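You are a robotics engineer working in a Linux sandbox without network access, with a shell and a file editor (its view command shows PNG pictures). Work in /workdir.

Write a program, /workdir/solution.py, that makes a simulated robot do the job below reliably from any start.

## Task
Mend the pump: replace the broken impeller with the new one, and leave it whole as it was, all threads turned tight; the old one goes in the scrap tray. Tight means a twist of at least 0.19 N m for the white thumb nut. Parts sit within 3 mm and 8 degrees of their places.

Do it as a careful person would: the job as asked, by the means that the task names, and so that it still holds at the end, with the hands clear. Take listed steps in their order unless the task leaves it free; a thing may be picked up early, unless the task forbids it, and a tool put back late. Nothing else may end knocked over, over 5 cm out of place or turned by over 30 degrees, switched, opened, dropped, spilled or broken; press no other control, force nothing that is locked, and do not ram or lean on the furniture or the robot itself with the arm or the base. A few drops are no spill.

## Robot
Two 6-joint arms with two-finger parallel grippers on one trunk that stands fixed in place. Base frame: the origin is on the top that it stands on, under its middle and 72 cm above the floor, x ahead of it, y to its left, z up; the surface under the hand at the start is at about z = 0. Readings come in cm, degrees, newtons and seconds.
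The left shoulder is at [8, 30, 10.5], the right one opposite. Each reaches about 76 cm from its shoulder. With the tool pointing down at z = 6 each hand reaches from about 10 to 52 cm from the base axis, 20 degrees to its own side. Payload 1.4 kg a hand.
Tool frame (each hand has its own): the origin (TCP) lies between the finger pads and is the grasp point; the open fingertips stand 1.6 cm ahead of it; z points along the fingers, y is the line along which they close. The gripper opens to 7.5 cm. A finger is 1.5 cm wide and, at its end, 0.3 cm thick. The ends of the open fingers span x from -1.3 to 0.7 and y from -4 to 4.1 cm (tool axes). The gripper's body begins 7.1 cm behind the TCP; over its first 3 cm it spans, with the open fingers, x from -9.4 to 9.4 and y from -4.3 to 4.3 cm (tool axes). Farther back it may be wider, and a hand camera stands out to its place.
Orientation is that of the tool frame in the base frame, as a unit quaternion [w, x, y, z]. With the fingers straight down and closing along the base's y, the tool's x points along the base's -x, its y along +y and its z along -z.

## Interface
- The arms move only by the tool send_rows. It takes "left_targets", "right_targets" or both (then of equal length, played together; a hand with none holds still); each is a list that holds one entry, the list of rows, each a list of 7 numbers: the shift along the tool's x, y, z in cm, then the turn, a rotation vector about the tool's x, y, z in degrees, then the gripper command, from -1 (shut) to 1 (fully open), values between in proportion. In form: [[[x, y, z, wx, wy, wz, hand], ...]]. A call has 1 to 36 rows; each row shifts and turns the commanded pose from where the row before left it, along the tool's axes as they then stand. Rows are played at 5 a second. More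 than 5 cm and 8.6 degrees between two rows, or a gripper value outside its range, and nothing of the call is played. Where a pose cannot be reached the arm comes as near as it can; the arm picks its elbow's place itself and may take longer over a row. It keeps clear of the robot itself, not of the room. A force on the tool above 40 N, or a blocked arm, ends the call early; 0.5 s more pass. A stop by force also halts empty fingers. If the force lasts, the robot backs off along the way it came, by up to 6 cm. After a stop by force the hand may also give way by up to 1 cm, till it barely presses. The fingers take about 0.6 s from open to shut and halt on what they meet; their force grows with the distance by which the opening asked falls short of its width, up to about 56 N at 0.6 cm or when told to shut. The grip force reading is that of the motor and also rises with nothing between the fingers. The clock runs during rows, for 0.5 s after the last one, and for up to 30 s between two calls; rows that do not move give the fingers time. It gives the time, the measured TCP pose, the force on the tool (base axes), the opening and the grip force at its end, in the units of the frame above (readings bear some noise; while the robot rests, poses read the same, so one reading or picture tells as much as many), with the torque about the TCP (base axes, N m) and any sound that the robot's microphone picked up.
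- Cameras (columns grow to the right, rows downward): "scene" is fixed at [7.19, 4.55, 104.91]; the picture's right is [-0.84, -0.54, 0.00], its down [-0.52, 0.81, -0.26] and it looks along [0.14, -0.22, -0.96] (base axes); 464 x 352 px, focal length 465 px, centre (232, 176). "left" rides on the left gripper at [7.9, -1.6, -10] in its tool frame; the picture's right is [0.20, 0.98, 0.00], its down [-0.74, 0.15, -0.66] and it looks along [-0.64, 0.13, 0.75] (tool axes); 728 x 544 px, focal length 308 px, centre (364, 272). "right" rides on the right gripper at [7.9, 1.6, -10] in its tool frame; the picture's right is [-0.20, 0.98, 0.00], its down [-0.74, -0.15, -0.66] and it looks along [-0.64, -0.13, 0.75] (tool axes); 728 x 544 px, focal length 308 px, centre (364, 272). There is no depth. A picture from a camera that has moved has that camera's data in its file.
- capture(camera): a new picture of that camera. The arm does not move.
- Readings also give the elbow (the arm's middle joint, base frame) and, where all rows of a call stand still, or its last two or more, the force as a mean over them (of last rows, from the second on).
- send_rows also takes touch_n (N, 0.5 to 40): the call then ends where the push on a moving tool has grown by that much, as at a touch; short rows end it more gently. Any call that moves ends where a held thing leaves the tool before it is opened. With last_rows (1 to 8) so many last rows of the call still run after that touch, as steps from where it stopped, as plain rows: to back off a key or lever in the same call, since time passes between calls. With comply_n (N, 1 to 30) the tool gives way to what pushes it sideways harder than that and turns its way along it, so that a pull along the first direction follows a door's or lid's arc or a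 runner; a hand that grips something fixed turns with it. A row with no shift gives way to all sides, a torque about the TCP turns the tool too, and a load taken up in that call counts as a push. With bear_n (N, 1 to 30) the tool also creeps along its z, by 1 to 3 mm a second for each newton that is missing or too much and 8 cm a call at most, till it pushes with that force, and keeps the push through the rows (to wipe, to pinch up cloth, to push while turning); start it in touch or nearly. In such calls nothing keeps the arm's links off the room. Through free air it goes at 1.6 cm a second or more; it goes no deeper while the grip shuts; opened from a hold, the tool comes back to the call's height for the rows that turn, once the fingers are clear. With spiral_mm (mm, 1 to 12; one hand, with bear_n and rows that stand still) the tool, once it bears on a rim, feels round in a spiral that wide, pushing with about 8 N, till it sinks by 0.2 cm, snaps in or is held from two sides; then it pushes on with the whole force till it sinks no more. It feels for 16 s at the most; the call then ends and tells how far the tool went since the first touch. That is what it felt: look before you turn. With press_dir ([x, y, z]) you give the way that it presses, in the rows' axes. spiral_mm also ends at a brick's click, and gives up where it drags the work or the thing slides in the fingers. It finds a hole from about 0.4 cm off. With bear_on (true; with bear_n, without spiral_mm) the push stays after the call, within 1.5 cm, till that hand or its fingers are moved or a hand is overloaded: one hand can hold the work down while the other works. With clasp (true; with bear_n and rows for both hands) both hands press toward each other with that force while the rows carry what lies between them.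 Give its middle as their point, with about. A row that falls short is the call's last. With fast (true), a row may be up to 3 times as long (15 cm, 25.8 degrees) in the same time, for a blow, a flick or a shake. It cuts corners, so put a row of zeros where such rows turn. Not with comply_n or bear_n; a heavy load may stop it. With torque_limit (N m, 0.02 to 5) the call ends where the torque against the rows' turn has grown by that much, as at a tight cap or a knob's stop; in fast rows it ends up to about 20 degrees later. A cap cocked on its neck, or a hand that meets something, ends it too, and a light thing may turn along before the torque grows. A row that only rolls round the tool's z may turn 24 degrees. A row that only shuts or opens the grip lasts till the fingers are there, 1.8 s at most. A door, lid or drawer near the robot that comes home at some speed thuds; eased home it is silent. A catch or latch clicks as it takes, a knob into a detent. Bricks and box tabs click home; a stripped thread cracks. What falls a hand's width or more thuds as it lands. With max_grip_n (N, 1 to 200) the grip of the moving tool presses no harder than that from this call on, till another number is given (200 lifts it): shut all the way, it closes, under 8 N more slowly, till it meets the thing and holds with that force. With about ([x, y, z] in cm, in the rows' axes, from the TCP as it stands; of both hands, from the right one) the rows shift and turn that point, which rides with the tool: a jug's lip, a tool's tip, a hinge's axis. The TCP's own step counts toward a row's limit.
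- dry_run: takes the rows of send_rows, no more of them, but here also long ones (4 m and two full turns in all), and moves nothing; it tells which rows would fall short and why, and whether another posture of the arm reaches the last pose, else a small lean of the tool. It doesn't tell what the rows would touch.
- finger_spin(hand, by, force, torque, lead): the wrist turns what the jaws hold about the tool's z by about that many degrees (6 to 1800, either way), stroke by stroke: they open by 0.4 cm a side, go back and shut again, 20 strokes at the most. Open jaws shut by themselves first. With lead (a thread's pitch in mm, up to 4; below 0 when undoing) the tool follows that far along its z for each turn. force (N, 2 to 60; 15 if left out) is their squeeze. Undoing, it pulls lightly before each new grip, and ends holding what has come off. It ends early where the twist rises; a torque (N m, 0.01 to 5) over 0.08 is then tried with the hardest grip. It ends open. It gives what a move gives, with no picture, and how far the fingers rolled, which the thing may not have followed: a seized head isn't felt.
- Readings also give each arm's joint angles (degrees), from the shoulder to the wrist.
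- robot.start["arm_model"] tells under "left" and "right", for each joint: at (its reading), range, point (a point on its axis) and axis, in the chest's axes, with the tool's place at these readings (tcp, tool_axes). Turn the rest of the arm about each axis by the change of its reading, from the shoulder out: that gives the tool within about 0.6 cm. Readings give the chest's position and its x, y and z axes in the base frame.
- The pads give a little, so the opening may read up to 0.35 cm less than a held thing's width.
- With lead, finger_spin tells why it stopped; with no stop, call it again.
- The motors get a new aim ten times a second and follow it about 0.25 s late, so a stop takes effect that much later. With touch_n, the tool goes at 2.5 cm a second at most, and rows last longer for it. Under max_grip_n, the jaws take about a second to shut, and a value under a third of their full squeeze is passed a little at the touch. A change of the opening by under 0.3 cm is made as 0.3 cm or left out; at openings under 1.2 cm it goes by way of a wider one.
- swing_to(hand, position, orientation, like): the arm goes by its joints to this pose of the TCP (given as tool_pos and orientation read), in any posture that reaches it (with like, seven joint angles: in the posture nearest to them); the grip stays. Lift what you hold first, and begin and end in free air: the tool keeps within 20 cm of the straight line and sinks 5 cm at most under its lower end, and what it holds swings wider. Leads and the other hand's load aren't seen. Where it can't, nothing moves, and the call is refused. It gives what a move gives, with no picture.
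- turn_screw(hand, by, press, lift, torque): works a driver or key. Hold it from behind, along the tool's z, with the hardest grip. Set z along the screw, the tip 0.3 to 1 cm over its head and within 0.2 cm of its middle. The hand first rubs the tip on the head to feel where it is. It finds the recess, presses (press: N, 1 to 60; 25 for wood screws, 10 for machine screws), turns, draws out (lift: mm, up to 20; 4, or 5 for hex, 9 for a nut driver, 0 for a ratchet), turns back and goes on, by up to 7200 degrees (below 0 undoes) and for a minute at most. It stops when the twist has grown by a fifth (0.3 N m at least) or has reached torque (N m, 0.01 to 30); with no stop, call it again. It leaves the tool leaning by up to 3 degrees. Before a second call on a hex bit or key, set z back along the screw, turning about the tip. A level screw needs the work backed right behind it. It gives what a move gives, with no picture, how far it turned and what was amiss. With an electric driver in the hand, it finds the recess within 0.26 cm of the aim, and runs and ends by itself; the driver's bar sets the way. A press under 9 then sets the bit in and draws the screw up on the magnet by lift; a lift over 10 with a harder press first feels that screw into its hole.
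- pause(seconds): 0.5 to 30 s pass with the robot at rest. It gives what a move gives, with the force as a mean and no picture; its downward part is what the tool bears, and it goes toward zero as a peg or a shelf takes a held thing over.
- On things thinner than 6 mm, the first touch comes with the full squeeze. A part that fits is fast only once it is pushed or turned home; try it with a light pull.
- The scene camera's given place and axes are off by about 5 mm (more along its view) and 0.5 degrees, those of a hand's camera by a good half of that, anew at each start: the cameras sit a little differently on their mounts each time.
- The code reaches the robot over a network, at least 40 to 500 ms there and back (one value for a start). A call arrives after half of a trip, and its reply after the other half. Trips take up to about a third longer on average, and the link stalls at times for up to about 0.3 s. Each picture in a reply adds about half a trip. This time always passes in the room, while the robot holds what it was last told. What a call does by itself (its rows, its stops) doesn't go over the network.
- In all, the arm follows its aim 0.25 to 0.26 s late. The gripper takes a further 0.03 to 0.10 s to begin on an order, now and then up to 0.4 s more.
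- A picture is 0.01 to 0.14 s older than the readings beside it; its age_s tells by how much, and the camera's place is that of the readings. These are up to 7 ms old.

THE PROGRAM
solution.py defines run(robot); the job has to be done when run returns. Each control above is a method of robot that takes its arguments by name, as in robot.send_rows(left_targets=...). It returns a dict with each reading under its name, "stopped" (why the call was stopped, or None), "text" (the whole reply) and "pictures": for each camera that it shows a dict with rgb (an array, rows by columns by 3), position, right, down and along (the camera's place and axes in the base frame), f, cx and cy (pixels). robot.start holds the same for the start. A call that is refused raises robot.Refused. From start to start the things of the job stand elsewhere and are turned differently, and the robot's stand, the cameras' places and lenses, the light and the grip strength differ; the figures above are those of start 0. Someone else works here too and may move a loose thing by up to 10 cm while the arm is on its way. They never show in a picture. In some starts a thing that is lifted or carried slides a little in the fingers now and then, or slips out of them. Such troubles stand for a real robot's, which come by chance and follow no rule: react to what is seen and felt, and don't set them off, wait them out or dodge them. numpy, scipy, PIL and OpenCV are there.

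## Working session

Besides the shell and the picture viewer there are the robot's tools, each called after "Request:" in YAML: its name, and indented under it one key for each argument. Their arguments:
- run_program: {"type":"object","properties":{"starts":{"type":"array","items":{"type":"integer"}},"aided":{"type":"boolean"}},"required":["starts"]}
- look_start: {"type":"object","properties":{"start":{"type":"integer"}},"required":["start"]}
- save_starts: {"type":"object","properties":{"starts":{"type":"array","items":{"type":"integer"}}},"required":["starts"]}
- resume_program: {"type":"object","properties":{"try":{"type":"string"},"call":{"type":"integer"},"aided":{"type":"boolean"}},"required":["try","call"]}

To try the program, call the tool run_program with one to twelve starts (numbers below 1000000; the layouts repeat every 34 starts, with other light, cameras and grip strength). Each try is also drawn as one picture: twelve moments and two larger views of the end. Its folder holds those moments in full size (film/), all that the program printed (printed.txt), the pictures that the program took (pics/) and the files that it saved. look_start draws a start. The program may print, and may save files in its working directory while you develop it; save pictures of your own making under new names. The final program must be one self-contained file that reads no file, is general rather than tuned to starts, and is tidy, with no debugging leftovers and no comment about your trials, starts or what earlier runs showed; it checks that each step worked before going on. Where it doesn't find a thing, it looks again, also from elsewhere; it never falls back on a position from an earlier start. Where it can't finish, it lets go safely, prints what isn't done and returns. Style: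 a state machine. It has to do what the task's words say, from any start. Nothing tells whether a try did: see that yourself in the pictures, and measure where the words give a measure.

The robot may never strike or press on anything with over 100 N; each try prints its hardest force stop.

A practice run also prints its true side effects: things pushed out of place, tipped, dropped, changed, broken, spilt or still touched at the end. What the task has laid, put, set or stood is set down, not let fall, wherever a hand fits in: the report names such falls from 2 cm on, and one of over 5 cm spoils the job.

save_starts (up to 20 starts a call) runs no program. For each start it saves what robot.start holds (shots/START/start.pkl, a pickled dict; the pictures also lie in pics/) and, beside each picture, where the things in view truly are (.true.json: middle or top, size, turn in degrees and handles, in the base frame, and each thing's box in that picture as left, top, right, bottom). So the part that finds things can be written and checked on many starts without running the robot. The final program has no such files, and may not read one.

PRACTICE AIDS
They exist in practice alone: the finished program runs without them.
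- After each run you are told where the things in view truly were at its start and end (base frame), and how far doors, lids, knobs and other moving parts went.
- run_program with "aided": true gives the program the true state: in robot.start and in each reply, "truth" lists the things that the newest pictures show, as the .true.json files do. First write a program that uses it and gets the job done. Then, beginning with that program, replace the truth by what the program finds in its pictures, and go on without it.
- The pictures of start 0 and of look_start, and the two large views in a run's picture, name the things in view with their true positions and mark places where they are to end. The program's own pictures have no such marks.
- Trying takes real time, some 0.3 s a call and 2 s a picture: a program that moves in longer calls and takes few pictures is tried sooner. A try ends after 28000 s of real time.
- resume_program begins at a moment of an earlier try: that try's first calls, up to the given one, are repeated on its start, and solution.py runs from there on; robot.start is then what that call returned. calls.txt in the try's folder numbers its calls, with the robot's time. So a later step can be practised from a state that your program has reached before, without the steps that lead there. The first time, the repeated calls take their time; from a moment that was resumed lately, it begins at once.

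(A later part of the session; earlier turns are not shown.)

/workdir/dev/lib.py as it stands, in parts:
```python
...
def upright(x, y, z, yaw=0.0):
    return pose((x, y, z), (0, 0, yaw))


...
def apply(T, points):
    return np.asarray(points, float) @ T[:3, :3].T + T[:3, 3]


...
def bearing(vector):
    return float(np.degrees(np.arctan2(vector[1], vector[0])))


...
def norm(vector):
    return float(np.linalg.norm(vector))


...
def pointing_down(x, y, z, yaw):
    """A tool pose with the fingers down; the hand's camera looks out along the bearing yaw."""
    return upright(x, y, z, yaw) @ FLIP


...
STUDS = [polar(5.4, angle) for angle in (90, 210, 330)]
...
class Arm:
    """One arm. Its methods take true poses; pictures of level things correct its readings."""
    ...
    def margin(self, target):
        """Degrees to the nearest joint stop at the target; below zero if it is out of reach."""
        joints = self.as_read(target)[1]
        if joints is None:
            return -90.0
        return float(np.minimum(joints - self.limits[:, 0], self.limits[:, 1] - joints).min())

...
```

```bash
cd /workdir; cat src/c_shapes.py src/d_arm.py; cat dev/hook.py dev/xc.py dev/x2.py dev/x3.py
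```

```text
# ---------------------------------------------------------------- the shapes of the things
# Each part has its origin under its middle. The pump's origin is on the table, under its shaft.

STUDS = [polar(5.4, angle) for angle in (90, 210, 330)]
COVER_SEAT, NUT_SEAT, CAP_SEAT, IMPELLER_SEAT = 7.9, 8.5, 9.5, 6.5

FINGER_EDGES = [  # of the open right hand, as its camera sees them; the left is its mirror image
    ((0.69, -5.59, -4.08), (0.68, -4.44, -1.36), 21), ((0.60, -4.28, -0.19), (0.62, -3.99, 1.29), 6),
    ((0.46, -4.05, 1.70), (0.59, -3.78, 1.44), 3), ((0.41, -3.74, 1.49), (-0.11, -3.73, 1.45), 3),
    ((-0.60, -3.71, 1.30), (-4.04, -3.92, -2.33), 26), ((-4.76, 3.97, -3.11), (-0.72, 3.76, 1.37), 34),
    ((-0.30, 3.82, 1.65), (0.34, 3.83, 1.63), 3), ((0.59, 3.92, 1.42), (0.54, 4.06, 1.65), 3),
    ((0.54, 4.11, 1.21), (0.55, 4.37, -0.27), 6), ((0.57, 4.62, -1.42), (0.56, 6.04, -4.82), 29)]


def finger_outline(mirror):
    shape = Outline()
    for a, b, count in FINGER_EDGES:
        shape.line("finger", np.multiply(a, (1, mirror, 1)), np.multiply(b, (1, mirror, 1)), count)
    return shape


def nut_outline():
    shape = Outline(1.5).ring("rim", (0, 0, 1.5), 1.26, 36).ring("hole", (0, 0, 1.5), 0.3, 14)
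    return shape.solid(0, 0, 1.22, 0.4, 1.48)


def cover_outline():
    shape = Outline(2.0).ring("disc", (0, 0, 0.58), 4.09, 70)
    shape.ring("spout", (0, 0, 4.2), 1.736, 40).ring("bore", (0, 0, 4.2), 1.382, 40)
    return shape.solid(0, 0, 4.04, 0, 0.56).solid(0, 0, 1.7, 0, 4.15)


def body_outline():
    shape = Outline(8.0).box("plate", -8.4, 8.4, -6.67, 6.67, 0.75, 0.45)
    return shape.solid(0, 0, 4.04, 4, 7.85).solid(4.5, 0, 3.2, 0, 5)


def pump_outline(cover=True, nuts=(0, 1, 2)):
    shape = body_outline()
    if cover:
        shape.join(cover_outline(), upright(0, 0, COVER_SEAT), "cover ")
    for k in nuts:
        shape.join(nut_outline(), upright(*STUDS[k], NUT_SEAT), f"nut{k} ")
    return shape


# ---------------------------------------------------------------- an arm

class Trouble(Exception):
    """A step did not work."""


class Arm:
    """One arm. Its methods take true poses; pictures of level things correct its readings."""

    JOINTS = (0, 1, 3, 4, 5, 6)

    def __init__(self, robot, side):
        self.robot, self.side = robot, side
        self.mirror = 1 if side == "right" else -1
        model = robot.start["arm_model"][side]
        chest = np.array(robot.start["chest position"], float)
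        self.home = np.array(model["at"], float)[list(self.JOINTS)]
        self.limits = np.array(model["range"], float)[list(self.JOINTS)]
        self.axes = np.array(model["axis"], float)[list(self.JOINTS)]
        self.pivots = np.array(model["point"], float)[list(self.JOINTS)] + chest
        turn = Rotation.from_matrix(np.array(model["tool_axes"], float).T).as_rotvec()
        self.home_tool = pose(chest + model["tcp"], np.degrees(turn))
        self.base = self.pivots[0, :2]
        self.errors = np.zeros(12)  # each joint's offset, and its sag under the hand's weight
        self.sightings = []
        self.note(robot.start)
        self.command = self.read.copy()
        self.hand = 1.0
        self.given_mount = inv(self.read) @ camera_pose(robot.start["pictures"][side])
        self.mount = self.given_mount.copy()

    # ---- readings and kinematics

    def note(self, reply):
        self.reply = reply
        w, x, y, z = reply[self.side + "_orientation"]
        self.read = pose(reply[self.side + "_tool_pos"], np.degrees(Rotation.from_quat([x, y, z, w]).as_rotvec()))
        self.joints = np.array(reply[self.side + "_joint angles"], float)[list(self.JOINTS)]
        self.gap = reply[self.side + "_finger_gap"]
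        self.force = np.array(reply[self.side + "_force"], float)
        self.torque = np.array(reply[self.side + "_wrist_torque"], float)
        return reply

    def chain(self, joints):
        """The tool's pose, and the joints' axes and pivots, at these joint angles."""
        T, axes, pivots = np.eye(4), [], []
        for axis, pivot, angle in zip(self.axes, self.pivots, joints - self.home):
            axes.append(T[:3, :3] @ axis)
            pivots.append(apply(T, pivot))
            T = T @ pose(pivot, axis * angle) @ pose(-pivot)
        return T @ self.home_tool, np.array(axes), np.array(pivots)

    def sensitivity(self, joints, point):
        """How a point on the tool shifts and turns for each unit of self.errors."""
        tool, axes, pivots = self.chain(joints)
        motion = np.vstack([np.radians(np.cross(axes, point - pivots)).T, axes.T])
        load = (np.cross(apply(tool, (-3, 0, -11)) - pivots, (0, 0, -1)) * axes).sum(1) / 30
        return np.hstack([motion, motion * load])

    def correction(self, joints):
        """What takes a read pose to the true one at these joint angles."""
        tcp = self.chain(joints)[0][:3, 3]
        error = self.sensitivity(joints, tcp) @ self.errors
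        return pose(tcp + error[:3], error[3:]) @ pose(-tcp)

    @property
    def tool(self):
        return self.correction(self.joints) @ self.read

    def solve(self, target):
        """The joint angles, elbow up, whose reading is the target; None if out of reach."""
        wrist = apply(target, (-4.3, 0, -13))[:2] - self.base
        swing = bearing(wrist) * self.axes[0, 2]
        roll = wrap(bearing(wrist) - bearing(-target[:2, 0]))
        joints = np.array([swing, 2.0 * (norm(wrist) - 27), 90 - 1.5 * (norm(wrist) - 30), 75, 90, roll])
        for _ in range(25):
            tool, axes, pivots = self.chain(joints)
            error = np.concatenate([target[:3, 3] - tool[:3, 3], turn_of(target @ inv(tool))])
            if norm(error) < 0.01:
                return joints
            motion = np.vstack([np.radians(np.cross(axes, tool[:3, 3] - pivots)).T, axes.T])
            step = np.linalg.solve(motion.T @ motion + 1e-4 * np.eye(6), motion.T @ error)
            joints = joints + step * min(1.0, 20 / np.abs(step).max())
        return None

    def as_read(self, target):
        """The reading at which the tool truly is at the target, and its joint angles."""
        joints = self.solve(target)
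        if joints is None:
            return inv(self.correction(self.joints)) @ target, None
        goal = inv(self.correction(joints)) @ target
        return goal, self.solve(goal)

    def margin(self, target):
        """Degrees to the nearest joint stop at the target; below zero if it is out of reach."""
        joints = self.as_read(target)[1]
        if joints is None:
            return -90.0
        return float(np.minimum(joints - self.limits[:, 0], self.limits[:, 1] - joints).min())

    def learn(self, view, seen, name, expected):
        """Fit the joints' errors to all sightings of things that stand level on the table."""
        self.sightings.append((view.joints, inv(view.correction) @ seen, name, expected))
        names = sorted({s[2] for s in self.sightings})
        size = 12 + 3 * len(names)
        rows = [np.eye(size)[:12] / np.array([1.5] * 6 + [0.2, 1.0, 1.5, 1.5, 0.7, 0.3])[:, None]]
        values = [np.zeros(12)]
        first = {}
        for joints, place, name, expected in self.sightings:
            first.setdefault(name, expected)
            top = (0, 0, 8)
            slope = np.zeros((6, size))
            slope[:, :12] = self.sensitivity(joints, apply(place, top))
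            column = 12 + 3 * names.index(name)
            slope[[0, 1, 5], [column, column + 1, column + 2]] = -1
            error = np.concatenate([apply(first[name], top) - apply(place, top), turn_of(first[name] @ inv(place))])
            noise = np.array([0.12, 0.12, 0.08, 0.25, 0.25, 0.5])
            rows.append(slope / noise[:, None])
            values.append(error / noise)
        rows.append(np.eye(size)[12:] / np.tile([1.5, 1.5, 4.0], len(names))[:, None])
        values.append(np.zeros(size - 12))
        before = self.correction(view.joints)
        self.errors = np.linalg.lstsq(np.vstack(rows), np.concatenate(values), rcond=None)[0][:12]
        return self.correction(view.joints) @ inv(before) @ seen

    # ---- pictures

    def look(self):
        picture = self.robot.capture(camera=self.side)["pictures"][self.side]
        correction = self.correction(self.joints)
        tool = correction @ camera_pose(picture) @ inv(self.given_mount)
        view = View(picture, tool @ self.mount, tool, self.gap)
        view.joints, view.correction = self.joints, correction
        return view

    def find_fingers(self):
        """Measure how the camera sits on the hand, from the outline of the open fingers."""
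        picture = self.robot.capture(camera=self.side)["pictures"][self.side]
        given = inv(self.read) @ camera_pose(picture)
        view = View(picture, given)
        steps = [(*(given[:3, 2] * d), 0, 0, 0) for d in np.arange(-0.9, 1, 0.3)]
        shape = finger_outline(self.mirror)
        fit = view.find(shape, np.eye(4), (0.5, 0.5, 0.5, 0.01, 0.01, 0.01), 19, steps)
        if fit.score > 0.6:
            self.given_mount, self.mount = given, shifted(given, -fit.place[:3, 3])
        return fit

    # ---- motion

    def send(self, rows, **options):
        for first in range(0, len(rows), 36):
            part = [[round(float(v), 4) for v in row] for row in rows[first:first + 36]]
            reply = self.note(self.robot.send_rows(**{self.side + "_targets": [part]}, **options))
            for row in part:
                self.command = self.command @ pose(row[:3], row[3:6])
            short = any("out of reach" in key for key in reply)
            if reply["stopped"] or short or {"bear_n", "comply_n"} & set(options):
                self.command = self.read.copy()
            if reply["stopped"] or short:
                return reply["stopped"] or "out of reach"
        return None

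    def rows_to(self, goals, step, turn=8.0):
        rows, here = [], self.command
        for goal in goals:
            whole = offset(here, goal)
            rolls = norm(whole[:3]) < 0.2 and norm(whole[3:5]) < 0.2
            count = int(np.ceil(max(norm(whole[:3]) / step, norm(whole[3:]) / (16 if rolls else turn), 1e-6)))
            start = here
            for k in range(1, count + 1):
                there = start @ pose(whole[:3] * k / count, whole[3:] * k / count)
                rows.append([*offset(here, there), self.hand])
                here = there
        return rows

    def still(self, count):
        return [[0, 0, 0, 0, 0, 0, self.hand]] * count

    def go(self, *targets, step=3.0, rest=5, **options):
        """Move through the targets in straight lines; gives why it stopped, or None."""
        goals = [self.as_read(target)[0] for target in targets]
        return self.send(self.rows_to(goals, step) + self.still(rest), **options)

    def settle(self, target, within=0.06, lean=0.7, tries=6):
        """Correct the command until the tool rests at the target; gives the distance left."""
        for _ in range(tries):
            error = offset(self.tool, target)
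            if norm(error[:2]) < within and abs(error[2]) < 2 * within and norm(error[3:5]) < lean:
                break
            gain = np.array([0.7] * 3 + [0.5] * 3)
            if self.send(self.rows_to([nudged(self.command, gain * error)], 1.0) + self.still(4)):
                break
        return norm(offset(self.tool, target)[:2])

    def fingers(self, gap, rest=2, **options):
        self.hand = float(np.clip(gap / 3.75 - 1, -1, 1))
        self.send(self.still(1 + rest), **options)
        return self.gap

    def spin(self, **options):
        reply = self.note(self.robot.finger_spin(hand=self.side, **options))
        self.command = self.read.copy()
        return reply


import pickle as _pk
np.set_printoptions(suppress=True,precision=2,linewidth=220)
def f6(T): return '(%.2f %.2f %.2f | %.1f %.1f %.1f)'%(*T[:3,3],*(np.degrees([np.arctan2(-T[1,2],abs(T[2,2])),np.arctan2(T[0,2],abs(T[2,2]))])),yaw_of(T if T[2,2]>0 else T@FLIP))
_STD=('clock','left_','right_','chest','text','truth','pictures','stopped',"right joints","left joints")
def st(a,tag=''):
    r=a.reply; ex={k:v for k,v in r.items() if not k.startswith(_STD)}
    print(f"{tag} t={r['clock']} #{_N[0]} tool={f6(a.tool)} F={a.force} Tq={a.torque} gap={a.gap} gf={r[a.side+'_finger_force']} J={a.joints[[3,5]]} stop={r['stopped']} {ex or ''}")
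_N=[0]; _LOG=[]
class Spy:
    def __init__(s,r): s._r=r; s.start=r.start; s.Refused=r.Refused; s.truth=r.start.get('truth')
    def __getattr__(s,n):
        f=getattr(s._r,n)
        def g(**k):
            _N[0]+=1; o=f(**k)
            if o.get('truth'): s.truth=o['truth']
            return o
        return g
def tr(robot,*names):
    print('   truth:','; '.join(f"{t['name']} {t['centre']} y{t['yaw']} t{t.get('tilt')}" for t in robot.truth if 'centre' in t and any(n in t['name'] for n in names)))
def draw(v,items,sc=2):
    im=cv2.resize(v.rgb,None,fx=sc,fy=sc,interpolation=cv2.INTER_CUBIC)
    for o,T in items:
        i,u,n=v.trace(o,T)
        for p in u: cv2.circle(im,(int(round((p[0]+.5)*sc-.5)),int(round((p[1]+.5)*sc-.5))),1,(255,0,255),-1)
    return im
def keep(v,tag,**k):
    _pk.dump(dict(picture=dict(rgb=v.rgb,f=v.f,cx=v.centre[0]+.5,cy=v.centre[1]+.5),camera=v.camera,tool=v.tool,gap=v.gap,**k),open(f'v{_N[0]:03d}_{tag}.pkl','wb'))
    cv2.imwrite(f'v{_N[0]:03d}_{tag}.png',v.rgb[...,::-1])
def loadv(f):
    d=_pk.load(open(f,'rb')); return View(d['picture'],d['camera'],d['tool'],d['gap']),d
def save(n,im): cv2.imwrite(n,im[...,::-1])
FREE=(2,2,2,5,5,5)
def setup(robot,side='right'):
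    a=Arm(robot,side)
    T=[t for t in robot.start['truth'] if t['name']=='drain pump body'][0]
    P0=upright(*T['centre'][:2],0,T['yaw']); c=P0[:2,3]
    y0=bearing(c-a.base)
    a.go(pointing_down(*a.read[:2,3],14.5,0),pointing_down(*(a.base+polar(28,y0/2)),15.5,y0/2))
    f=a.find_fingers(); print('fingers',f.score,f.place[:3,3])
    P=P0
    for i,dy in enumerate((-70,0,70)):
        a.go(pointing_down(*c,15,y0+dy),rest=7); v=a.look()
        f=v.find(pump_outline(),P,FREE,60 if i==0 else 19,spread_over((-.7,0,.7),(-4,0,4),(-4,0,4)) if i==0 else spread_over())
        P=a.learn(v,f.place,'pump',P0); print('pump',round(f.score,2),f6(f.place),f6(P),a.errors)
    return a,P,y0
def see(a,P,shape,tag):
    v=a.look(); f=v.find(shape,P,(.5,.5,.5,1,1,1),12); print('  see',tag,round(f.score,2),f.count,f6(f.place)); keep(v,tag,P=f.place); return f.place,v
def run(robot):
    robot=Spy(robot); a,P,y0=setup(robot)
    k=min(range(3),key=lambda k:abs(wrap(yaw_of(P)+bearing(STUDS[k])-y0)))
    out=bearing(STUDS[k]); mid=wrap(y0-yaw_of(P)-out)
    lo,hi=max(mid-100,-125),min(mid+100,125); print(lo,hi)
    def at(z,ang): return P@pointing_down(*STUDS[k],z,out+ang)
    def arc(z0,z1,a0,a1):
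        n=int(np.ceil(abs(a1-a0)/7.9)); return [at(z0+(z1-z0)*i/n,a0+(a1-a0)*i/n) for i in range(1,n+1)]
    def rel(tag):
        T=inv(P@upright(*STUDS[k],0))@a.tool; print(f"   {tag} #{_N[0]} t={a.reply['clock']} rel={f6(T)} F={a.force} Tq={a.torque} gap={a.gap} gf={a.reply['right_finger_force']} {a.reply['stopped'] or ''}")
    def nut():
        c=apply(P,(*STUDS[k],0))
        print('   truth:',[(t['centre'],t['yaw'],t['tilt']) for t in robot.truth if 'centre' in t and ('body' in t['name'] or ('nut' in t['name'] and norm(np.array(t['centre'][:2])-c[:2])<3))])
    z=10.6
    a.fingers(3.8); a.go(at(15,mid),at(12.5,mid))
    P,v=see(a,P,pump_outline(),'hover')
    a.go(at(z,mid),step=1); a.go(*arc(z,z,mid,lo)); 
    dz=(hi-lo)/3600
    for i in range(22):
        rel('ready')
        if i%3==0: P,v=see(a,P,pump_outline(),'ready'); a.settle(at(z,lo),within=.1); rel('set')
        a.fingers(0,max_grip_n=56 if i==0 else 20); rel('shut')
        a.go(*arc(z,z+dz,lo,hi),rest=2); z+=dz; rel('turned'); nut()
        z1=a.tool[2,3]
        a.go(at(z+.4,hi),step=.2,rest=3); rel('pull'); nut()
        if a.tool[2,3]-z1>.3:
            a.go(at(z+.8,hi),step=.2,rest=3); rel('pull2'); nut()
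            if a.tool[2,3]-z1>.65: break
        a.go(at(z,hi),rest=0); a.fingers(3.8,rest=0)
        a.go(*arc(z,z,hi,lo),rest=4)
    see(a,P,pump_outline(),'off')
    a.go(at(13.5,hi)); see(a,P,pump_outline(),'up'); nut()
def run(robot):
    robot=Spy(robot); a=Arm(robot,'right')
    c=np.array([28.,-22.]); at=lambda ang,z=13:pointing_down(*c,z,ang)
    def rel(tag):
        print(f"   {tag} #{_N[0]} t={a.reply['clock']} read={f6(shifted(a.read,(-c[0],-c[1],-13)))} cmd={f6(shifted(a.command,(-c[0],-c[1],-13)))} F={a.force} J={a.joints} {a.reply['stopped'] or ''}")
    a.go(at(0)); rel('a')
    def roll(deg,rate,rest,dz=0.):
        n=int(np.ceil(abs(deg)/rate)); return a.send([[0,0,dz/n,0,0,deg/n,a.hand]]*n+a.still(rest))
    roll(80,20,4); rel('b')
    for i in range(2):
        roll(-180,7.9,3,.01); rel('slow+')
        roll(180,7.9,3,-.01); rel('slow-')
    for i in range(3):
        roll(-180,23,0); rel('fast+')
        roll(180,23,0); rel('fast-')
    a.send(a.still(6)); rel('rest')
    roll(-90,23,0); rel('half')
    a.send(a.still(6)); rel('rest')
    for i in range(2):
        a.send([[.004,.004,.004,.04,.04,0,1]]*25+a.still(3)); rel('tiny')
    a.send([[0,0,0,0,0,12,1]]*8,torque_limit=.02); rel('tq')
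    a.send(a.still(6)); rel('rest')
    try: a.send([[0.03,0.03,0.03,0,0,-20,1]]*2); rel('mixed')
    except robot.Refused as e: print(e)
    try: a.send([[0.0,0.0,0.03,0,0,-20,1]]*2); rel('mixed z')
    except robot.Refused as e: print(e)
    a.send([[0.03,0.03,0.03,0.1,0.1,-24,1]]*2+a.still(1),fast=True); rel('fast')
```

```bash
cd /workdir; ls runs runs/008_start3 runs/009* | head -80; cat shots/3/pics/*scene*.true.json | head -150; nproc; free -g
```

```text
runs:
002_start1
004_start0
005_start3
006_start3
007_start3
008_start3
009_start3
009_start6

runs/008_start3:
calls.txt
film
film.png
pics
printed.txt
solution.py
v011_hover.pkl
v011_hover.png
v014_ready.pkl
v014_ready.png
v035_ready.pkl
v035_ready.png
v056_ready.pkl
v056_ready.png
v076_ready.pkl
v076_ready.png
v096_ready.pkl
v096_ready.png
v117_ready.pkl
v117_ready.png
v128_off.pkl
v128_off.png
v130_up.pkl
v130_up.png

runs/009_start3:
calls.txt
film
film.png
pics
printed.txt
solution.py

runs/009_start6:
calls.txt
film
film.png
pics
printed.txt
solution.py
{"time_s": 0.0, "things": [{"name": "drain pump body", "centre": [26.7, -6.6, 5.2], "size": [17.0, 13.6, 10.3], "yaw": -101.0, "tilt": 0, "foot_top_z": [0.0, 10.3], "box": [161, 168, 254, 248]}, {"name": "new impeller", "centre": [23.9, 23.7, 1.9], "size": [5.8, 5.8, 3.0], "yaw": -91.0, "tilt": 0, "foot_top_z": [0.4, 3.4], "box": [64, 271, 94, 301]}, {"name": "grey pump cover", "centre": [27.8, -6.8, 10.0], "size": [11.8, 10.4, 4.2], "yaw": -101.0, "tilt": 0, "foot_top_z": [7.9, 12.1], "box": [185, 173, 235, 220]}, {"name": "orange shaft cap", "centre": [26.7, -6.6, 10.3], "size": [1.7, 1.7, 1.5], "yaw": -101.0, "tilt": 0, "foot_top_z": [9.5, 11.0], "box": [200, 186, 209, 194]}, {"name": "white thumb nut", "centre": [32.0, -7.6, 9.2], "size": [2.5, 2.5, 1.5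], "yaw": -101.0, "tilt": 0, "foot_top_z": [8.5, 10.0], "box": [191, 162, 203, 175]}, {"name": "white thumb nut", "centre": [24.9, -1.5, 9.2], "size": [2.5, 2.5, 1.5], "yaw": -101.0, "tilt": 0, "foot_top_z": [8.5, 10.0], "box": [179, 205, 192, 218]}, {"name": "white thumb nut", "centre": [23.2, -10.7, 9.2], "size": [2.5, 2.5, 1.5], "yaw": -101.0, "tilt": 0, "foot_top_z": [8.5, 10.0], "box": [225, 191, 238, 205]}, {"name": "scrap tray", "top": [22.9, -29.5, 0.4], "size": [13.4, 13.4], "yaw": -77.0}, {"name": "blue spares tray", "centre": [23.9, 23.7, 0.6], "size": [14.0, 14.0, 1.2], "yaw": -91.0, "tilt": 0, "foot_top_z": [0.0, 1.2], "box": [35, 242, 123, 333]}, {"name": "scrap tray", "centre": [22.9, -29.5, 1.3], "size": [14.0, 14.0, 2.5], "yaw": -77.0, "tilt": 0, "foot_top_z": [0.0, 2.5], "box": [264, 134, 338, 215]}, {"name": "pump leaflet", "centre": [58.4, -3.6, 13.3], "size": [42.0, 19.3, 26.5], "yaw": -92.0, "tilt": 0, "foot_top_z": [0.0, 26.5], "box": [0, 0, 232, 171]}]}2
               total        used        free      shared  buff/cache   available
Mem:               3           0           3           0           0           3
Swap:              0           0           0
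```

View /workdir/start0/pics/000_scene.png

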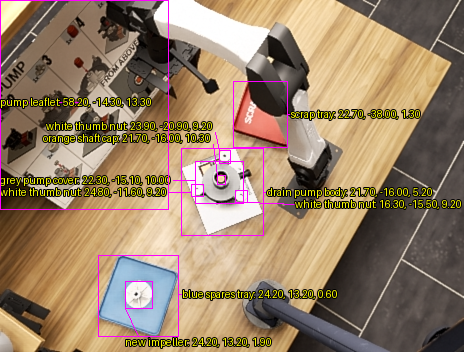

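```bash
cd /workdir; cat dev/mont.py; python3 dev/mont.py /tmp/m.png 2 1 runs/008_start3/v011_hover.png:0,0,728,544 runs/008_start3/v014_ready.png:0,0,728,544 runs/008_start3/v128_off.png:0,0,728,544 runs/008_start3/v130_up.png:0,0,728,544; cat runs/009_start3/printed.txt; head -30 runs/009_start3/calls.txt
```

```text
import sys
from PIL import Image, ImageDraw
# usage: mont.py out cols scale  file[:l,t,r,b][:rot] ...
out,cols,sc=sys.argv[1],int(sys.argv[2]),float(sys.argv[3])
ims=[]
for a in sys.argv[4:]:
    p=a.split(':'); im=Image.open(p[0]).convert('RGB')
    if len(p)>1 and p[1]: im=im.crop(tuple(map(int,p[1].split(','))))
    if len(p)>2: im=im.rotate(int(p[2]))
    im=im.resize((int(im.width*sc),int(im.height*sc)),Image.LANCZOS)
    ImageDraw.Draw(im).text((3,3),p[0].split('/')[-1][:14],fill=(255,0,255))
    ims.append(im)
w=max(i.width for i in ims);h=max(i.height for i in ims)
W=Image.new('RGB',(w*cols,h*((len(ims)+cols-1)//cols)))
for j,im in enumerate(ims): W.paste(im,((j%cols)*w,(j//cols)*h))
W.save(out)
   a #1 t=2.6 read=(-0.22 -0.17 -0.02 | -0.5 -0.3 0.5) cmd=(0.00 0.00 -0.00 | 0.0 -0.0 0.0) F=[1.5 0.2 0.1] J=[ 16.5   0.5 103.1  76.6  89.5  16. ] 
   b #2 t=4.9 read=(0.04 0.12 0.02 | -0.2 -0.3 -79.6) cmd=(0.00 0.00 -0.00 | 0.0 -0.0 -80.0) F=[2.1 0.9 0.5] J=[  9.2  -8.7 111.5  77.4  89.7  88.8] 
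   slow+ #3 t=10.7 read=(-0.15 0.12 -0.11 | -0.1 -0.3 99.4) cmd=(0.00 0.00 -0.01 | 0.0 -0.0 100.0) F=[2.7 0.8 1.5] J=[ 30.3  -5.7 109.1  76.8  89.7 -69.1] 
   slow- #4 t=16.6 read=(0.13 0.07 0.05 | -0.3 -0.0 -79.3) cmd=(0.00 0.00 -0.00 | 0.0 -0.0 -80.0) F=[2.8 0.3 1.3] J=[  9.1  -8.6 111.4  77.3  89.7  88.4] 
   slow+ #5 t=22.5 read=(0.05 0.01 -0.01 | -0.2 -0.3 99.2) cmd=(0.00 0.00 -0.01 | 0.0 -0.0 100.0) F=[1.5 0.6 1.4] J=[ 29.8  -5.5 108.7  76.9  89.6 -69.3] 
   slow- #6 t=28.3 read=(0.08 0.10 0.05 | -0.3 -0.0 -79.4) cmd=(0.00 0.00 -0.00 | 0.0 -0.0 -80.0) F=[3.2 0.1 0.7] J=[  9.2  -8.8 111.4  77.4  89.7  88.6] 
   fast+ #7 t=30.6 read=(-0.26 0.05 -0.01 | -0.2 -0.1 95.5) cmd=(0.00 0.00 -0.00 | 0.0 -0.0 100.0) F=[1.8 1.8 0.8] J=[ 30.1  -5.5 108.7  76.9  89.7 -65.4] 
   fast- #8 t=32.8 read=(-0.17 -0.03 0.11 | -0.3 -0.0 -75.5) cmd=(0.00 0.00 -0.00 | 0.0 -0.0 -80.0) F=[1.6 1.6 1.2] J=[  9.   -8.7 111.3  77.4  89.8  84.5] 
   fast+ #9 t=35.1 read=(-0.28 0.13 -0.01 | -0.2 -0.2 95.5) cmd=(0.00 0.00 -0.00 | 0.0 -0.0 100.0) F=[1.5 1.3 1.3] J=[ 30.2  -5.5 108.7  76.9  89.7 -65.3] 
   fast- #10 t=37.4 read=(-0.19 0.06 0.06 | -0.1 -0.2 -75.6) cmd=(0.00 0.00 -0.00 | 0.0 -0.0 -80.0) F=[2.8 0.3 1.6] J=[  9.2  -8.6 111.3  77.4  89.8  84.8] 
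   fast+ #11 t=39.7 read=(-0.07 0.14 -0.04 | -0.1 -0.2 97.4) cmd=(0.00 0.00 -0.00 | 0.0 -0.0 100.0) F=[2.2 1.1 1.4] J=[ 30.2  -5.1 108.4  77.   89.7 -67.2] 
   fast- #12 t=41.9 read=(-0.07 -0.01 0.01 | -0.3 0.0 -75.5) cmd=(0.00 0.00 -0.00 | 0.0 -0.0 -80.0) F=[ 2.6 -0.6  1.9] J=[  9.   -8.5 111.3  77.1  89.8  84.5] 
   rest #13 t=43.8 read=(0.20 0.06 0.02 | -0.2 -0.0 -79.3) cmd=(0.00 0.00 -0.00 | 0.0 -0.0 -80.0) F=[ 3.2 -0.1  1.5] J=[  9.1  -8.6 111.3  77.2  89.8  88.4] 
   half #14 t=45.3 read=(-0.07 0.19 0.08 | -0.2 -0.2 5.8) cmd=(0.00 0.00 -0.00 | 0.0 -0.0 10.0) F=[-2.6 -0.8 -1.3] J=[ 18.    1.1 102.2  76.9  89.7  12.2] 
   rest #15 t=47.1 read=(-0.04 -0.01 0.07 | -0.2 -0.2 9.2) cmd=(0.00 0.00 -0.00 | 0.0 -0.0 10.0) F=[-1.5  0.1 -1.7] J=[ 18.1   1.1 102.2  76.9  89.7   8.9] 
   tiny #16 t=53.4 read=(0.00 0.15 0.03 | 0.5 -0.6 9.9) cmd=(-0.12 0.08 -0.10 | 1.2 -0.8 10.0) F=[-0.9 -0.6 -0.9] J=[ 18.8   1.9 101.7  77.2  90.3   9. ] 
   tiny #17 t=59.6 read=(-0.04 0.11 0.02 | 1.6 -1.7 10.2) cmd=(-0.23 0.16 -0.20 | 2.3 -1.6 10.0) F=[-2.  -1.2 -1. ] J=[ 19.2   3.  100.8  78.3  91.    9.1] 
   tq #18 t=61.9 read=(-0.04 0.08 -0.03 | 1.9 -1.5 -83.3) cmd=(-0.23 0.16 -0.20 | 2.3 -1.6 -86.0) F=[1.6 0.3 1.4] J=[ 10.5  -8.1 110.8  79.   91.5  93.8] 
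   rest #19 t=63.8 read=(0.11 0.08 -0.02 | 1.8 -1.5 -85.7) cmd=(-0.23 0.16 -0.20 | 2.3 -1.6 -86.0) F=[1.9 0.1 1.7] J=[ 10.4  -8.1 110.8  79.1  91.5  96.2] 
   mixed #20 t=64.8 read=(0.10 0.30 -0.06 | 2.0 -1.9 -50.1) cmd=(-0.19 0.23 -0.26 | 2.3 -1.6 -46.0) F=[-1.4 -0.7 -1.8] J=[ 12.1  -1.8 105.4  78.8  91.5  62.2] 
   mixed z #21 t=65.9 read=(-0.05 0.44 -0.05 | 2.3 -1.9 -9.8) cmd=(-0.19 0.22 -0.32 | 2.3 -1.6 -6.0) F=[-2.1 -1.3 -2. ] J=[ 17.2   2.6 101.3  78.6  91.5  27. ] 
   fast #22 t=67.2 read=(-0.09 0.35 -0.17 | 2.6 -2.1 40.5) cmd=(-0.26 0.27 -0.38 | 2.6 -1.7 42.0) F=[1.8 0.4 1.9] J=[ 24.8   3.6 100.8  78.6  91.5 -15.7] 
1 2.6 s send_rows
2 4.9 s send_rows
3 10.7 s send_rows
4 16.6 s send_rows
5 22.5 s send_rows
6 28.3 s send_rows
7 30.6 s send_rows
8 32.8 s send_rows
9 35.1 s send_rows
10 37.4 s send_rows
11 39.7 s send_rows
12 41.9 s send_rows
13 43.8 s send_rows
14 45.3 s send_rows
15 47.1 s send_rows
16 53.4 s send_rows
17 59.6 s send_rows
18 61.9 s send_rows
19 63.8 s send_rows
20 64.8 s send_rows
21 65.9 s send_rows
22 67.2 s send_rows
```

View /tmp/m.png

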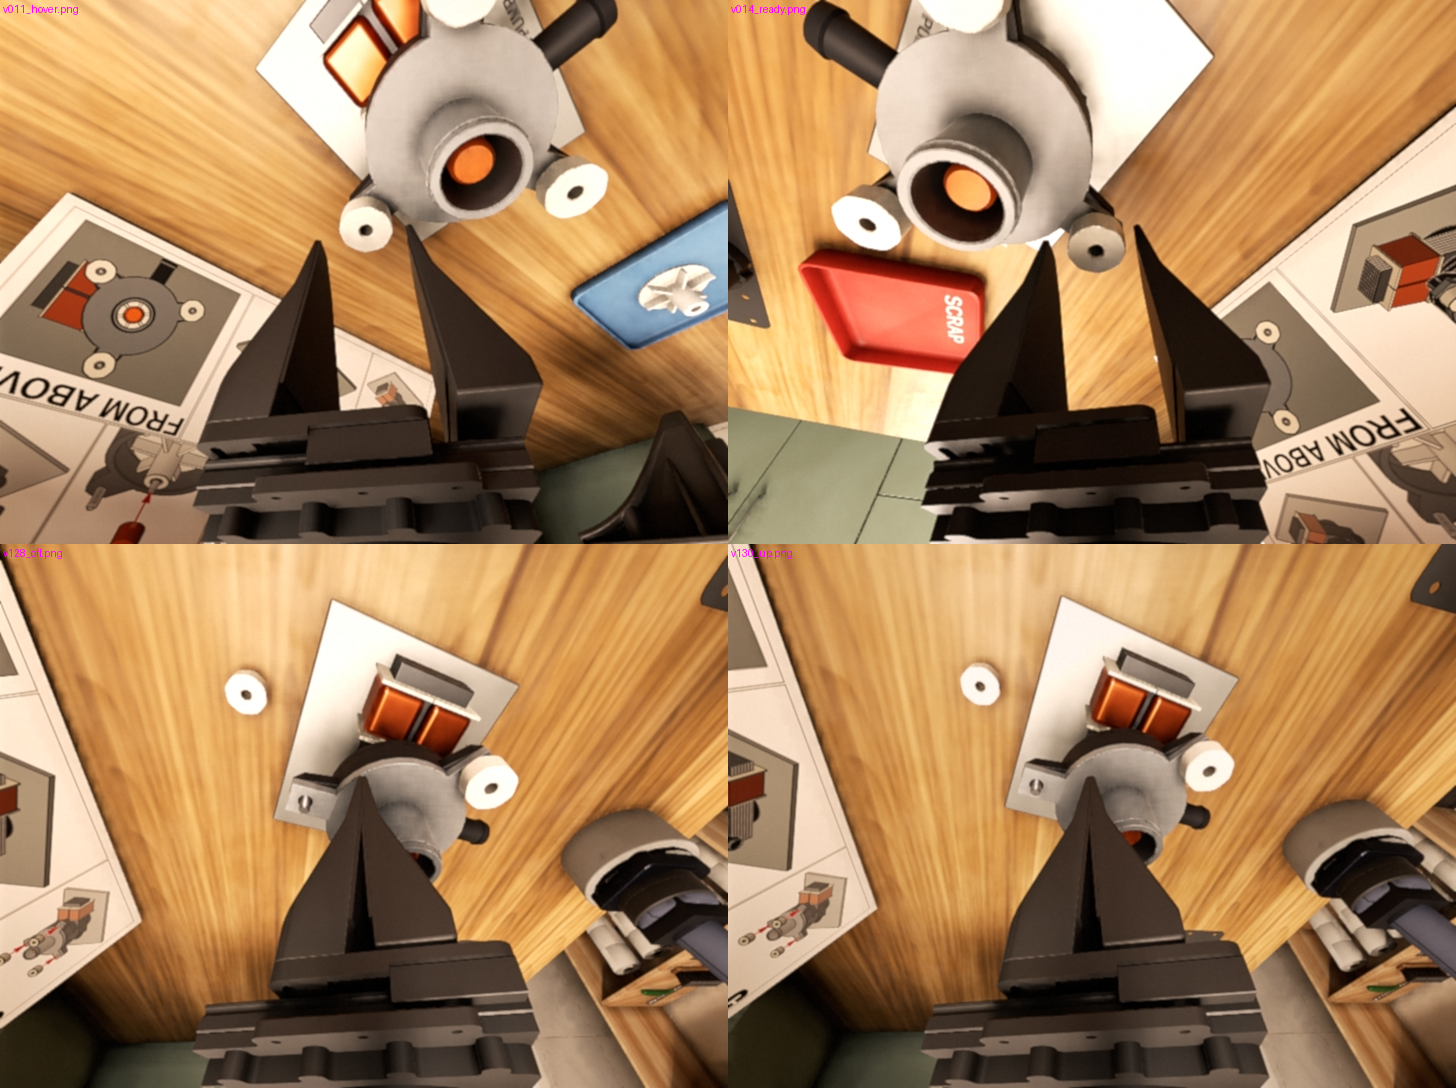

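```bash
cd /workdir; cat > dev/t7.py <<'E'
import sys,json,glob,pickle
sys.path.insert(0,'dev')
from lib import *
class R: pass
for s in range(34):
    r=R(); r.start=pickle.load(open(f'shots/{s}/start.pkl','rb'))
    th={}
    for f in glob.glob(f'shots/{s}/pics/*.true.json'):
        for t in json.load(open(f))['things']:
            if 'centre' in t: th[t['name']]=t
    p=th['drain pump body']; c=np.array(p['centre'][:2]); P=upright(*c,0,p['yaw'])
    out=f"{s:2d} pump {c} {p['yaw']:5.0f}"
    for side in ('right','left'):
        a=Arm(r,side); y0=bearing(c-a.base)
        zs=[z for z in np.arange(8,18,.5) if max(a.margin(pointing_down(*c,z,y0+d)) for d in (0,60,100,-60,-100))>1]
        st_=[norm(apply(P,(*q,0))[:2]-a.base) for q in STUDS]
        imp=th.get('new impeller'); sc=th.get('scrap tray')
        out+=f" | {side[0]} r={norm(c-a.base):4.1f} zmax={max(zs) if zs else 0:4.1f} stud={max(st_):4.1f} imp={norm(np.array(imp['centre'][:2])-a.base) if imp else 0:4.1f} scrap={norm(np.array(sc['centre'][:2])-a.base) if sc else 0:4.1f}"
    l=th.get('pump leaflet'); out+=f" leaf {l['centre'][:2]} {l['yaw']}" if l else ''
    print(out)
print(r.start['arm_model']['right'])
E
python3 dev/t7.py
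```

```text
 0 pump [ 21.7 -16. ]   -35 | r r=21.0 zmax=17.5 stud=26.3 imp=46.9 scrap=18.5 | l r=48.6 zmax= 0.0 stud=54.0 imp=24.8 scrap=70.0 leaf [58.2, -14.3] -92.0
 1 pump [18.2 -6.4]   -78 | r r=26.6 zmax=17.5 stud=30.3 imp=57.0 scrap=16.6 | l r=38.4 zmax=13.5 stud=42.8 imp=19.4 scrap=63.9 leaf [59.7, -2.0] -88.0
 2 pump [14.9  2.3]   -85 | r r=33.5 zmax=16.5 stud=37.2 imp=66.4 scrap=20.7 | l r=29.1 zmax=17.0 stud=33.3 imp=18.1 scrap=55.3 leaf [57.6, 4.4] -99.0
 3 pump [26.7 -6.6]  -101 | r r=31.2 zmax=17.0 stud=34.3 imp=56.6 scrap=16.9 | l r=42.0 zmax=10.5 stud=45.7 imp=19.0 scrap=61.9 leaf [58.4, -3.6] -92.0
 4 pump [ 23.1 -13.9]  -132 | r r=23.5 zmax=17.5 stud=28.1 imp=48.4 scrap=21.3 | l r=47.1 zmax= 0.0 stud=52.0 imp=25.3 scrap=73.7 leaf [57.5, -15.8] -86.0
 5 pump [17.7 -4.7]   -85 | r r=27.9 zmax=17.5 stud=31.0 imp=55.8 scrap=18.4 | l r=36.6 zmax=14.5 stud=40.7 imp=21.1 scrap=62.3 leaf [56.8, -3.5] -97.0
 6 pump [20.2 -4.4]   -51 | r r=29.3 zmax=17.5 stud=34.3 imp=55.3 scrap=16.8 | l r=37.2 zmax=14.0 stud=42.5 imp=20.5 scrap=62.1 leaf [59.7, -5.5] -96.0
 7 pump [ 29.8 -14.3]  -126 | r r=28.5 zmax=17.5 stud=32.2 imp=46.5 scrap=21.3 | l r=50.3 zmax= 0.0 stud=55.2 imp=24.6 scrap=71.3 leaf [56.5, -11.7] -78.0
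 8 pump [24.1 19.6]   -26 | r r=52.8 zmax= 0.0 stud=58.2 imp=77.0 scrap=27.1 | l r=20.9 zmax=17.5 stud=25.8 imp=24.4 scrap=43.4 leaf [59.7, 16.6] -86.0
 9 pump [19.3 -3.6]  -120 | r r=29.6 zmax=17.0 stud=34.5 imp=55.7 scrap=19.2 | l r=36.1 zmax=14.5 stud=40.5 imp=20.6 scrap=65.1 leaf [58.3, -4.8] -93.0
10 pump [25.7 -7.7]   -54 | r r=29.8 zmax=17.0 stud=35.0 imp=55.6 scrap=17.3 | l r=42.5 zmax=10.0 stud=47.6 imp=19.5 scrap=64.0 leaf [56.7, -4.2] -97.0
11 pump [ 24.1 -13.2]  -108 | r r=24.7 zmax=17.5 stud=27.9 imp=46.6 scrap=19.7 | l r=46.9 zmax= 0.0 stud=50.5 imp=24.7 scrap=73.0 leaf [57.0, -15.4] -96.0
12 pump [ 32.4 -14.6]  -112 | r r=30.5 zmax=17.0 stud=34.1 imp=47.5 scrap=22.4 | l r=51.8 zmax= 0.0 stud=56.2 imp=25.0 scrap=74.4 leaf [56.5, -14.6] -84.0
13 pump [ 27.  -11.5]   -81 | r r=28.0 zmax=17.5 stud=32.7 imp=47.7 scrap=21.1 | l r=46.5 zmax= 0.0 stud=50.3 imp=25.7 scrap=73.4 leaf [56.2, -12.2] -95.0
14 pump [24.9 -6.7]   -65 | r r=30.0 zmax=17.0 stud=34.9 imp=56.2 scrap=17.6 | l r=41.3 zmax=11.0 stud=45.9 imp=20.0 scrap=60.8 leaf [57.8, -2.7] -83.0
15 pump [ 29.3 -15.1]  -100 | r r=27.6 zmax=17.5 stud=31.8 imp=48.1 scrap=19.7 | l r=50.8 zmax= 0.0 stud=54.2 imp=25.7 scrap=73.1 leaf [58.6, -15.3] -86.0
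16 pump [ 30.2 -11.6]  -125 | r r=30.4 zmax=17.0 stud=34.3 imp=47.9 scrap=19.7 | l r=48.1 zmax= 0.0 stud=53.1 imp=25.4 scrap=72.5 leaf [57.0, -14.8] -101.0
17 pump [35.1 18.8]  -113 | r r=56.8 zmax= 0.0 stud=61.2 imp=77.0 scrap=28.3 | l r=31.2 zmax=16.5 stud=36.6 imp=24.4 scrap=44.5 leaf [59.4, 13.9] -94.0
18 pump [32.5 -6.5]   -49 | r r=35.4 zmax=16.0 stud=40.8 imp=51.4 scrap=18.2 | l r=45.1 zmax= 0.0 stud=50.0 imp=22.2 scrap=67.2 leaf [57.5, -8.0] -88.0
19 pump [ 22.6 -17.3]   -24 | r r=20.9 zmax=17.5 stud=25.8 imp=47.9 scrap=19.4 | l r=50.1 zmax= 0.0 stud=55.3 imp=24.3 scrap=72.4 leaf [58.3, -11.9] -95.0
20 pump [20.9 -7.8]  -129 | r r=26.7 zmax=17.5 stud=31.7 imp=51.3 scrap=16.5 | l r=40.6 zmax=12.0 stud=45.4 imp=21.5 scrap=66.3 leaf [56.6, -8.6] -94.0
21 pump [ 21.3 -11.5]  -136 | r r=24.0 zmax=17.5 stud=29.0 imp=47.4 scrap=22.3 | l r=44.2 zmax= 8.5 stud=49.2 imp=24.0 scrap=74.4 leaf [57.7, -13.9] -92.0
22 pump [18.1 -3.3]   -57 | r r=29.3 zmax=17.5 stud=34.0 imp=60.5 scrap=18.5 | l r=35.4 zmax=15.0 stud=40.6 imp=20.3 scrap=56.3 leaf [56.2, -0.7] -94.0
23 pump [22.1 -9.5]   -42 | r r=26.1 zmax=17.5 stud=31.5 imp=53.2 scrap=20.1 | l r=42.7 zmax=10.0 stud=48.0 imp=22.8 scrap=66.6 leaf [56.0, -7.1] -83.0
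24 pump [30.6 -9.2]   -99 | r r=32.2 zmax=17.0 stud=36.0 imp=57.6 scrap=18.9 | l r=46.3 zmax= 0.0 stud=50.0 imp=20.7 scrap=62.5 leaf [58.7, -5.4] -89.0
25 pump [ 27.3 -12.8]   -90 | r r=27.4 zmax=17.5 stud=31.8 imp=47.5 scrap=19.4 | l r=47.8 zmax= 0.0 stud=51.0 imp=24.2 scrap=72.3 leaf [59.7, -13.1] -94.0
26 pump [15.5 14.2]  -154 | r r=45.2 zmax=10.5 stud=50.3 imp=69.2 scrap=18.4 | l r=18.4 zmax=17.0 stud=23.8 imp=16.1 scrap=48.6 leaf [52.7, 10.4] -89.0
27 pump [26.1 -7.8]   -44 | r r=29.9 zmax=17.0 stud=35.3 imp=58.0 scrap=16.9 | l r=42.8 zmax=10.0 stud=48.1 imp=20.9 scrap=63.8 leaf [59.2, -4.9] -90.0
28 pump [25. -5.]   -42 | r r=31.4 zmax=17.0 stud=36.8 imp=57.8 scrap=18.5 | l r=39.8 zmax=12.5 stud=45.1 imp=20.3 scrap=62.2 leaf [59.6, -4.2] -92.0
29 pump [21.5 -5.2]   -83 | r r=29.2 zmax=17.0 stud=32.9 imp=55.8 scrap=19.9 | l r=38.4 zmax=13.5 stud=42.3 imp=18.7 scrap=62.3 leaf [57.3, -5.1] -90.0
30 pump [30.4 18.2]   -27 | r r=54.0 zmax= 0.0 stud=59.4 imp=75.5 scrap=27.5 | l r=27.1 zmax=17.0 stud=31.8 imp=22.2 scrap=43.7 leaf [57.4, 14.1] -92.0
31 pump [25.9 -4.2]   -88 | r r=32.6 zmax=17.0 stud=36.3 imp=56.7 scrap=18.2 | l r=39.6 zmax=12.5 stud=42.7 imp=20.4 scrap=61.0 leaf [58.4, -5.2] -85.0
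32 pump [18.7 -9.8]  -146 | r r=23.8 zmax=17.5 stud=29.2 imp=48.6 scrap=21.1 | l r=41.8 zmax=11.0 stud=47.0 imp=24.7 scrap=73.3 leaf [58.6, -13.4] -87.0
33 pump [ 35.8 -16.1]   -84 | r r=32.9 zmax=16.5 stud=38.0 imp=46.6 scrap=19.5 | l r=54.9 zmax= 0.0 stud=58.0 imp=24.0 scrap=71.5 leaf [56.5, -13.6] -95.0
{'at': [0.26, 24.86, 0.0, 72.9, 81.89, 89.43, 0.01], 'range': [[-148.0, 173.0], [-88.0, 118.0], [0.0, 0.0], [2.0, 175.0], [-88.0, 88.0], [2.0, 178.0], [-118.0, 118.0]], 'point': [[6.0, -30.0, -4.09], [8.0, -29.99, 0.0], [8.0, -29.99, 0.0], [19.1, -29.94, 23.96], [44.18, -29.83, 26.59], [48.18, -29.81, 19.22], [44.25, -29.79, 15.66]], 'axis': [[0.0, 0.0, 1.0], [-0.0045, 1.0, 0.0], [0.0, 0.0, 0.0], [-0.0045, 1.0, 0.0], [-0.0045, 1.0, 0.0], [-1.0, -0.0045, -0.0061], [0.006, 0.01, -0.9999]], 'slides': [False, False, False, False, False, False, False], 'tcp': [39.93, -29.68, 2.54], 'tool_axes': [[-1.0, -0.0042, -0.0061], [-0.0043, 0.9999, 0.01], [0.006, 0.01, -0.9999]]}
```

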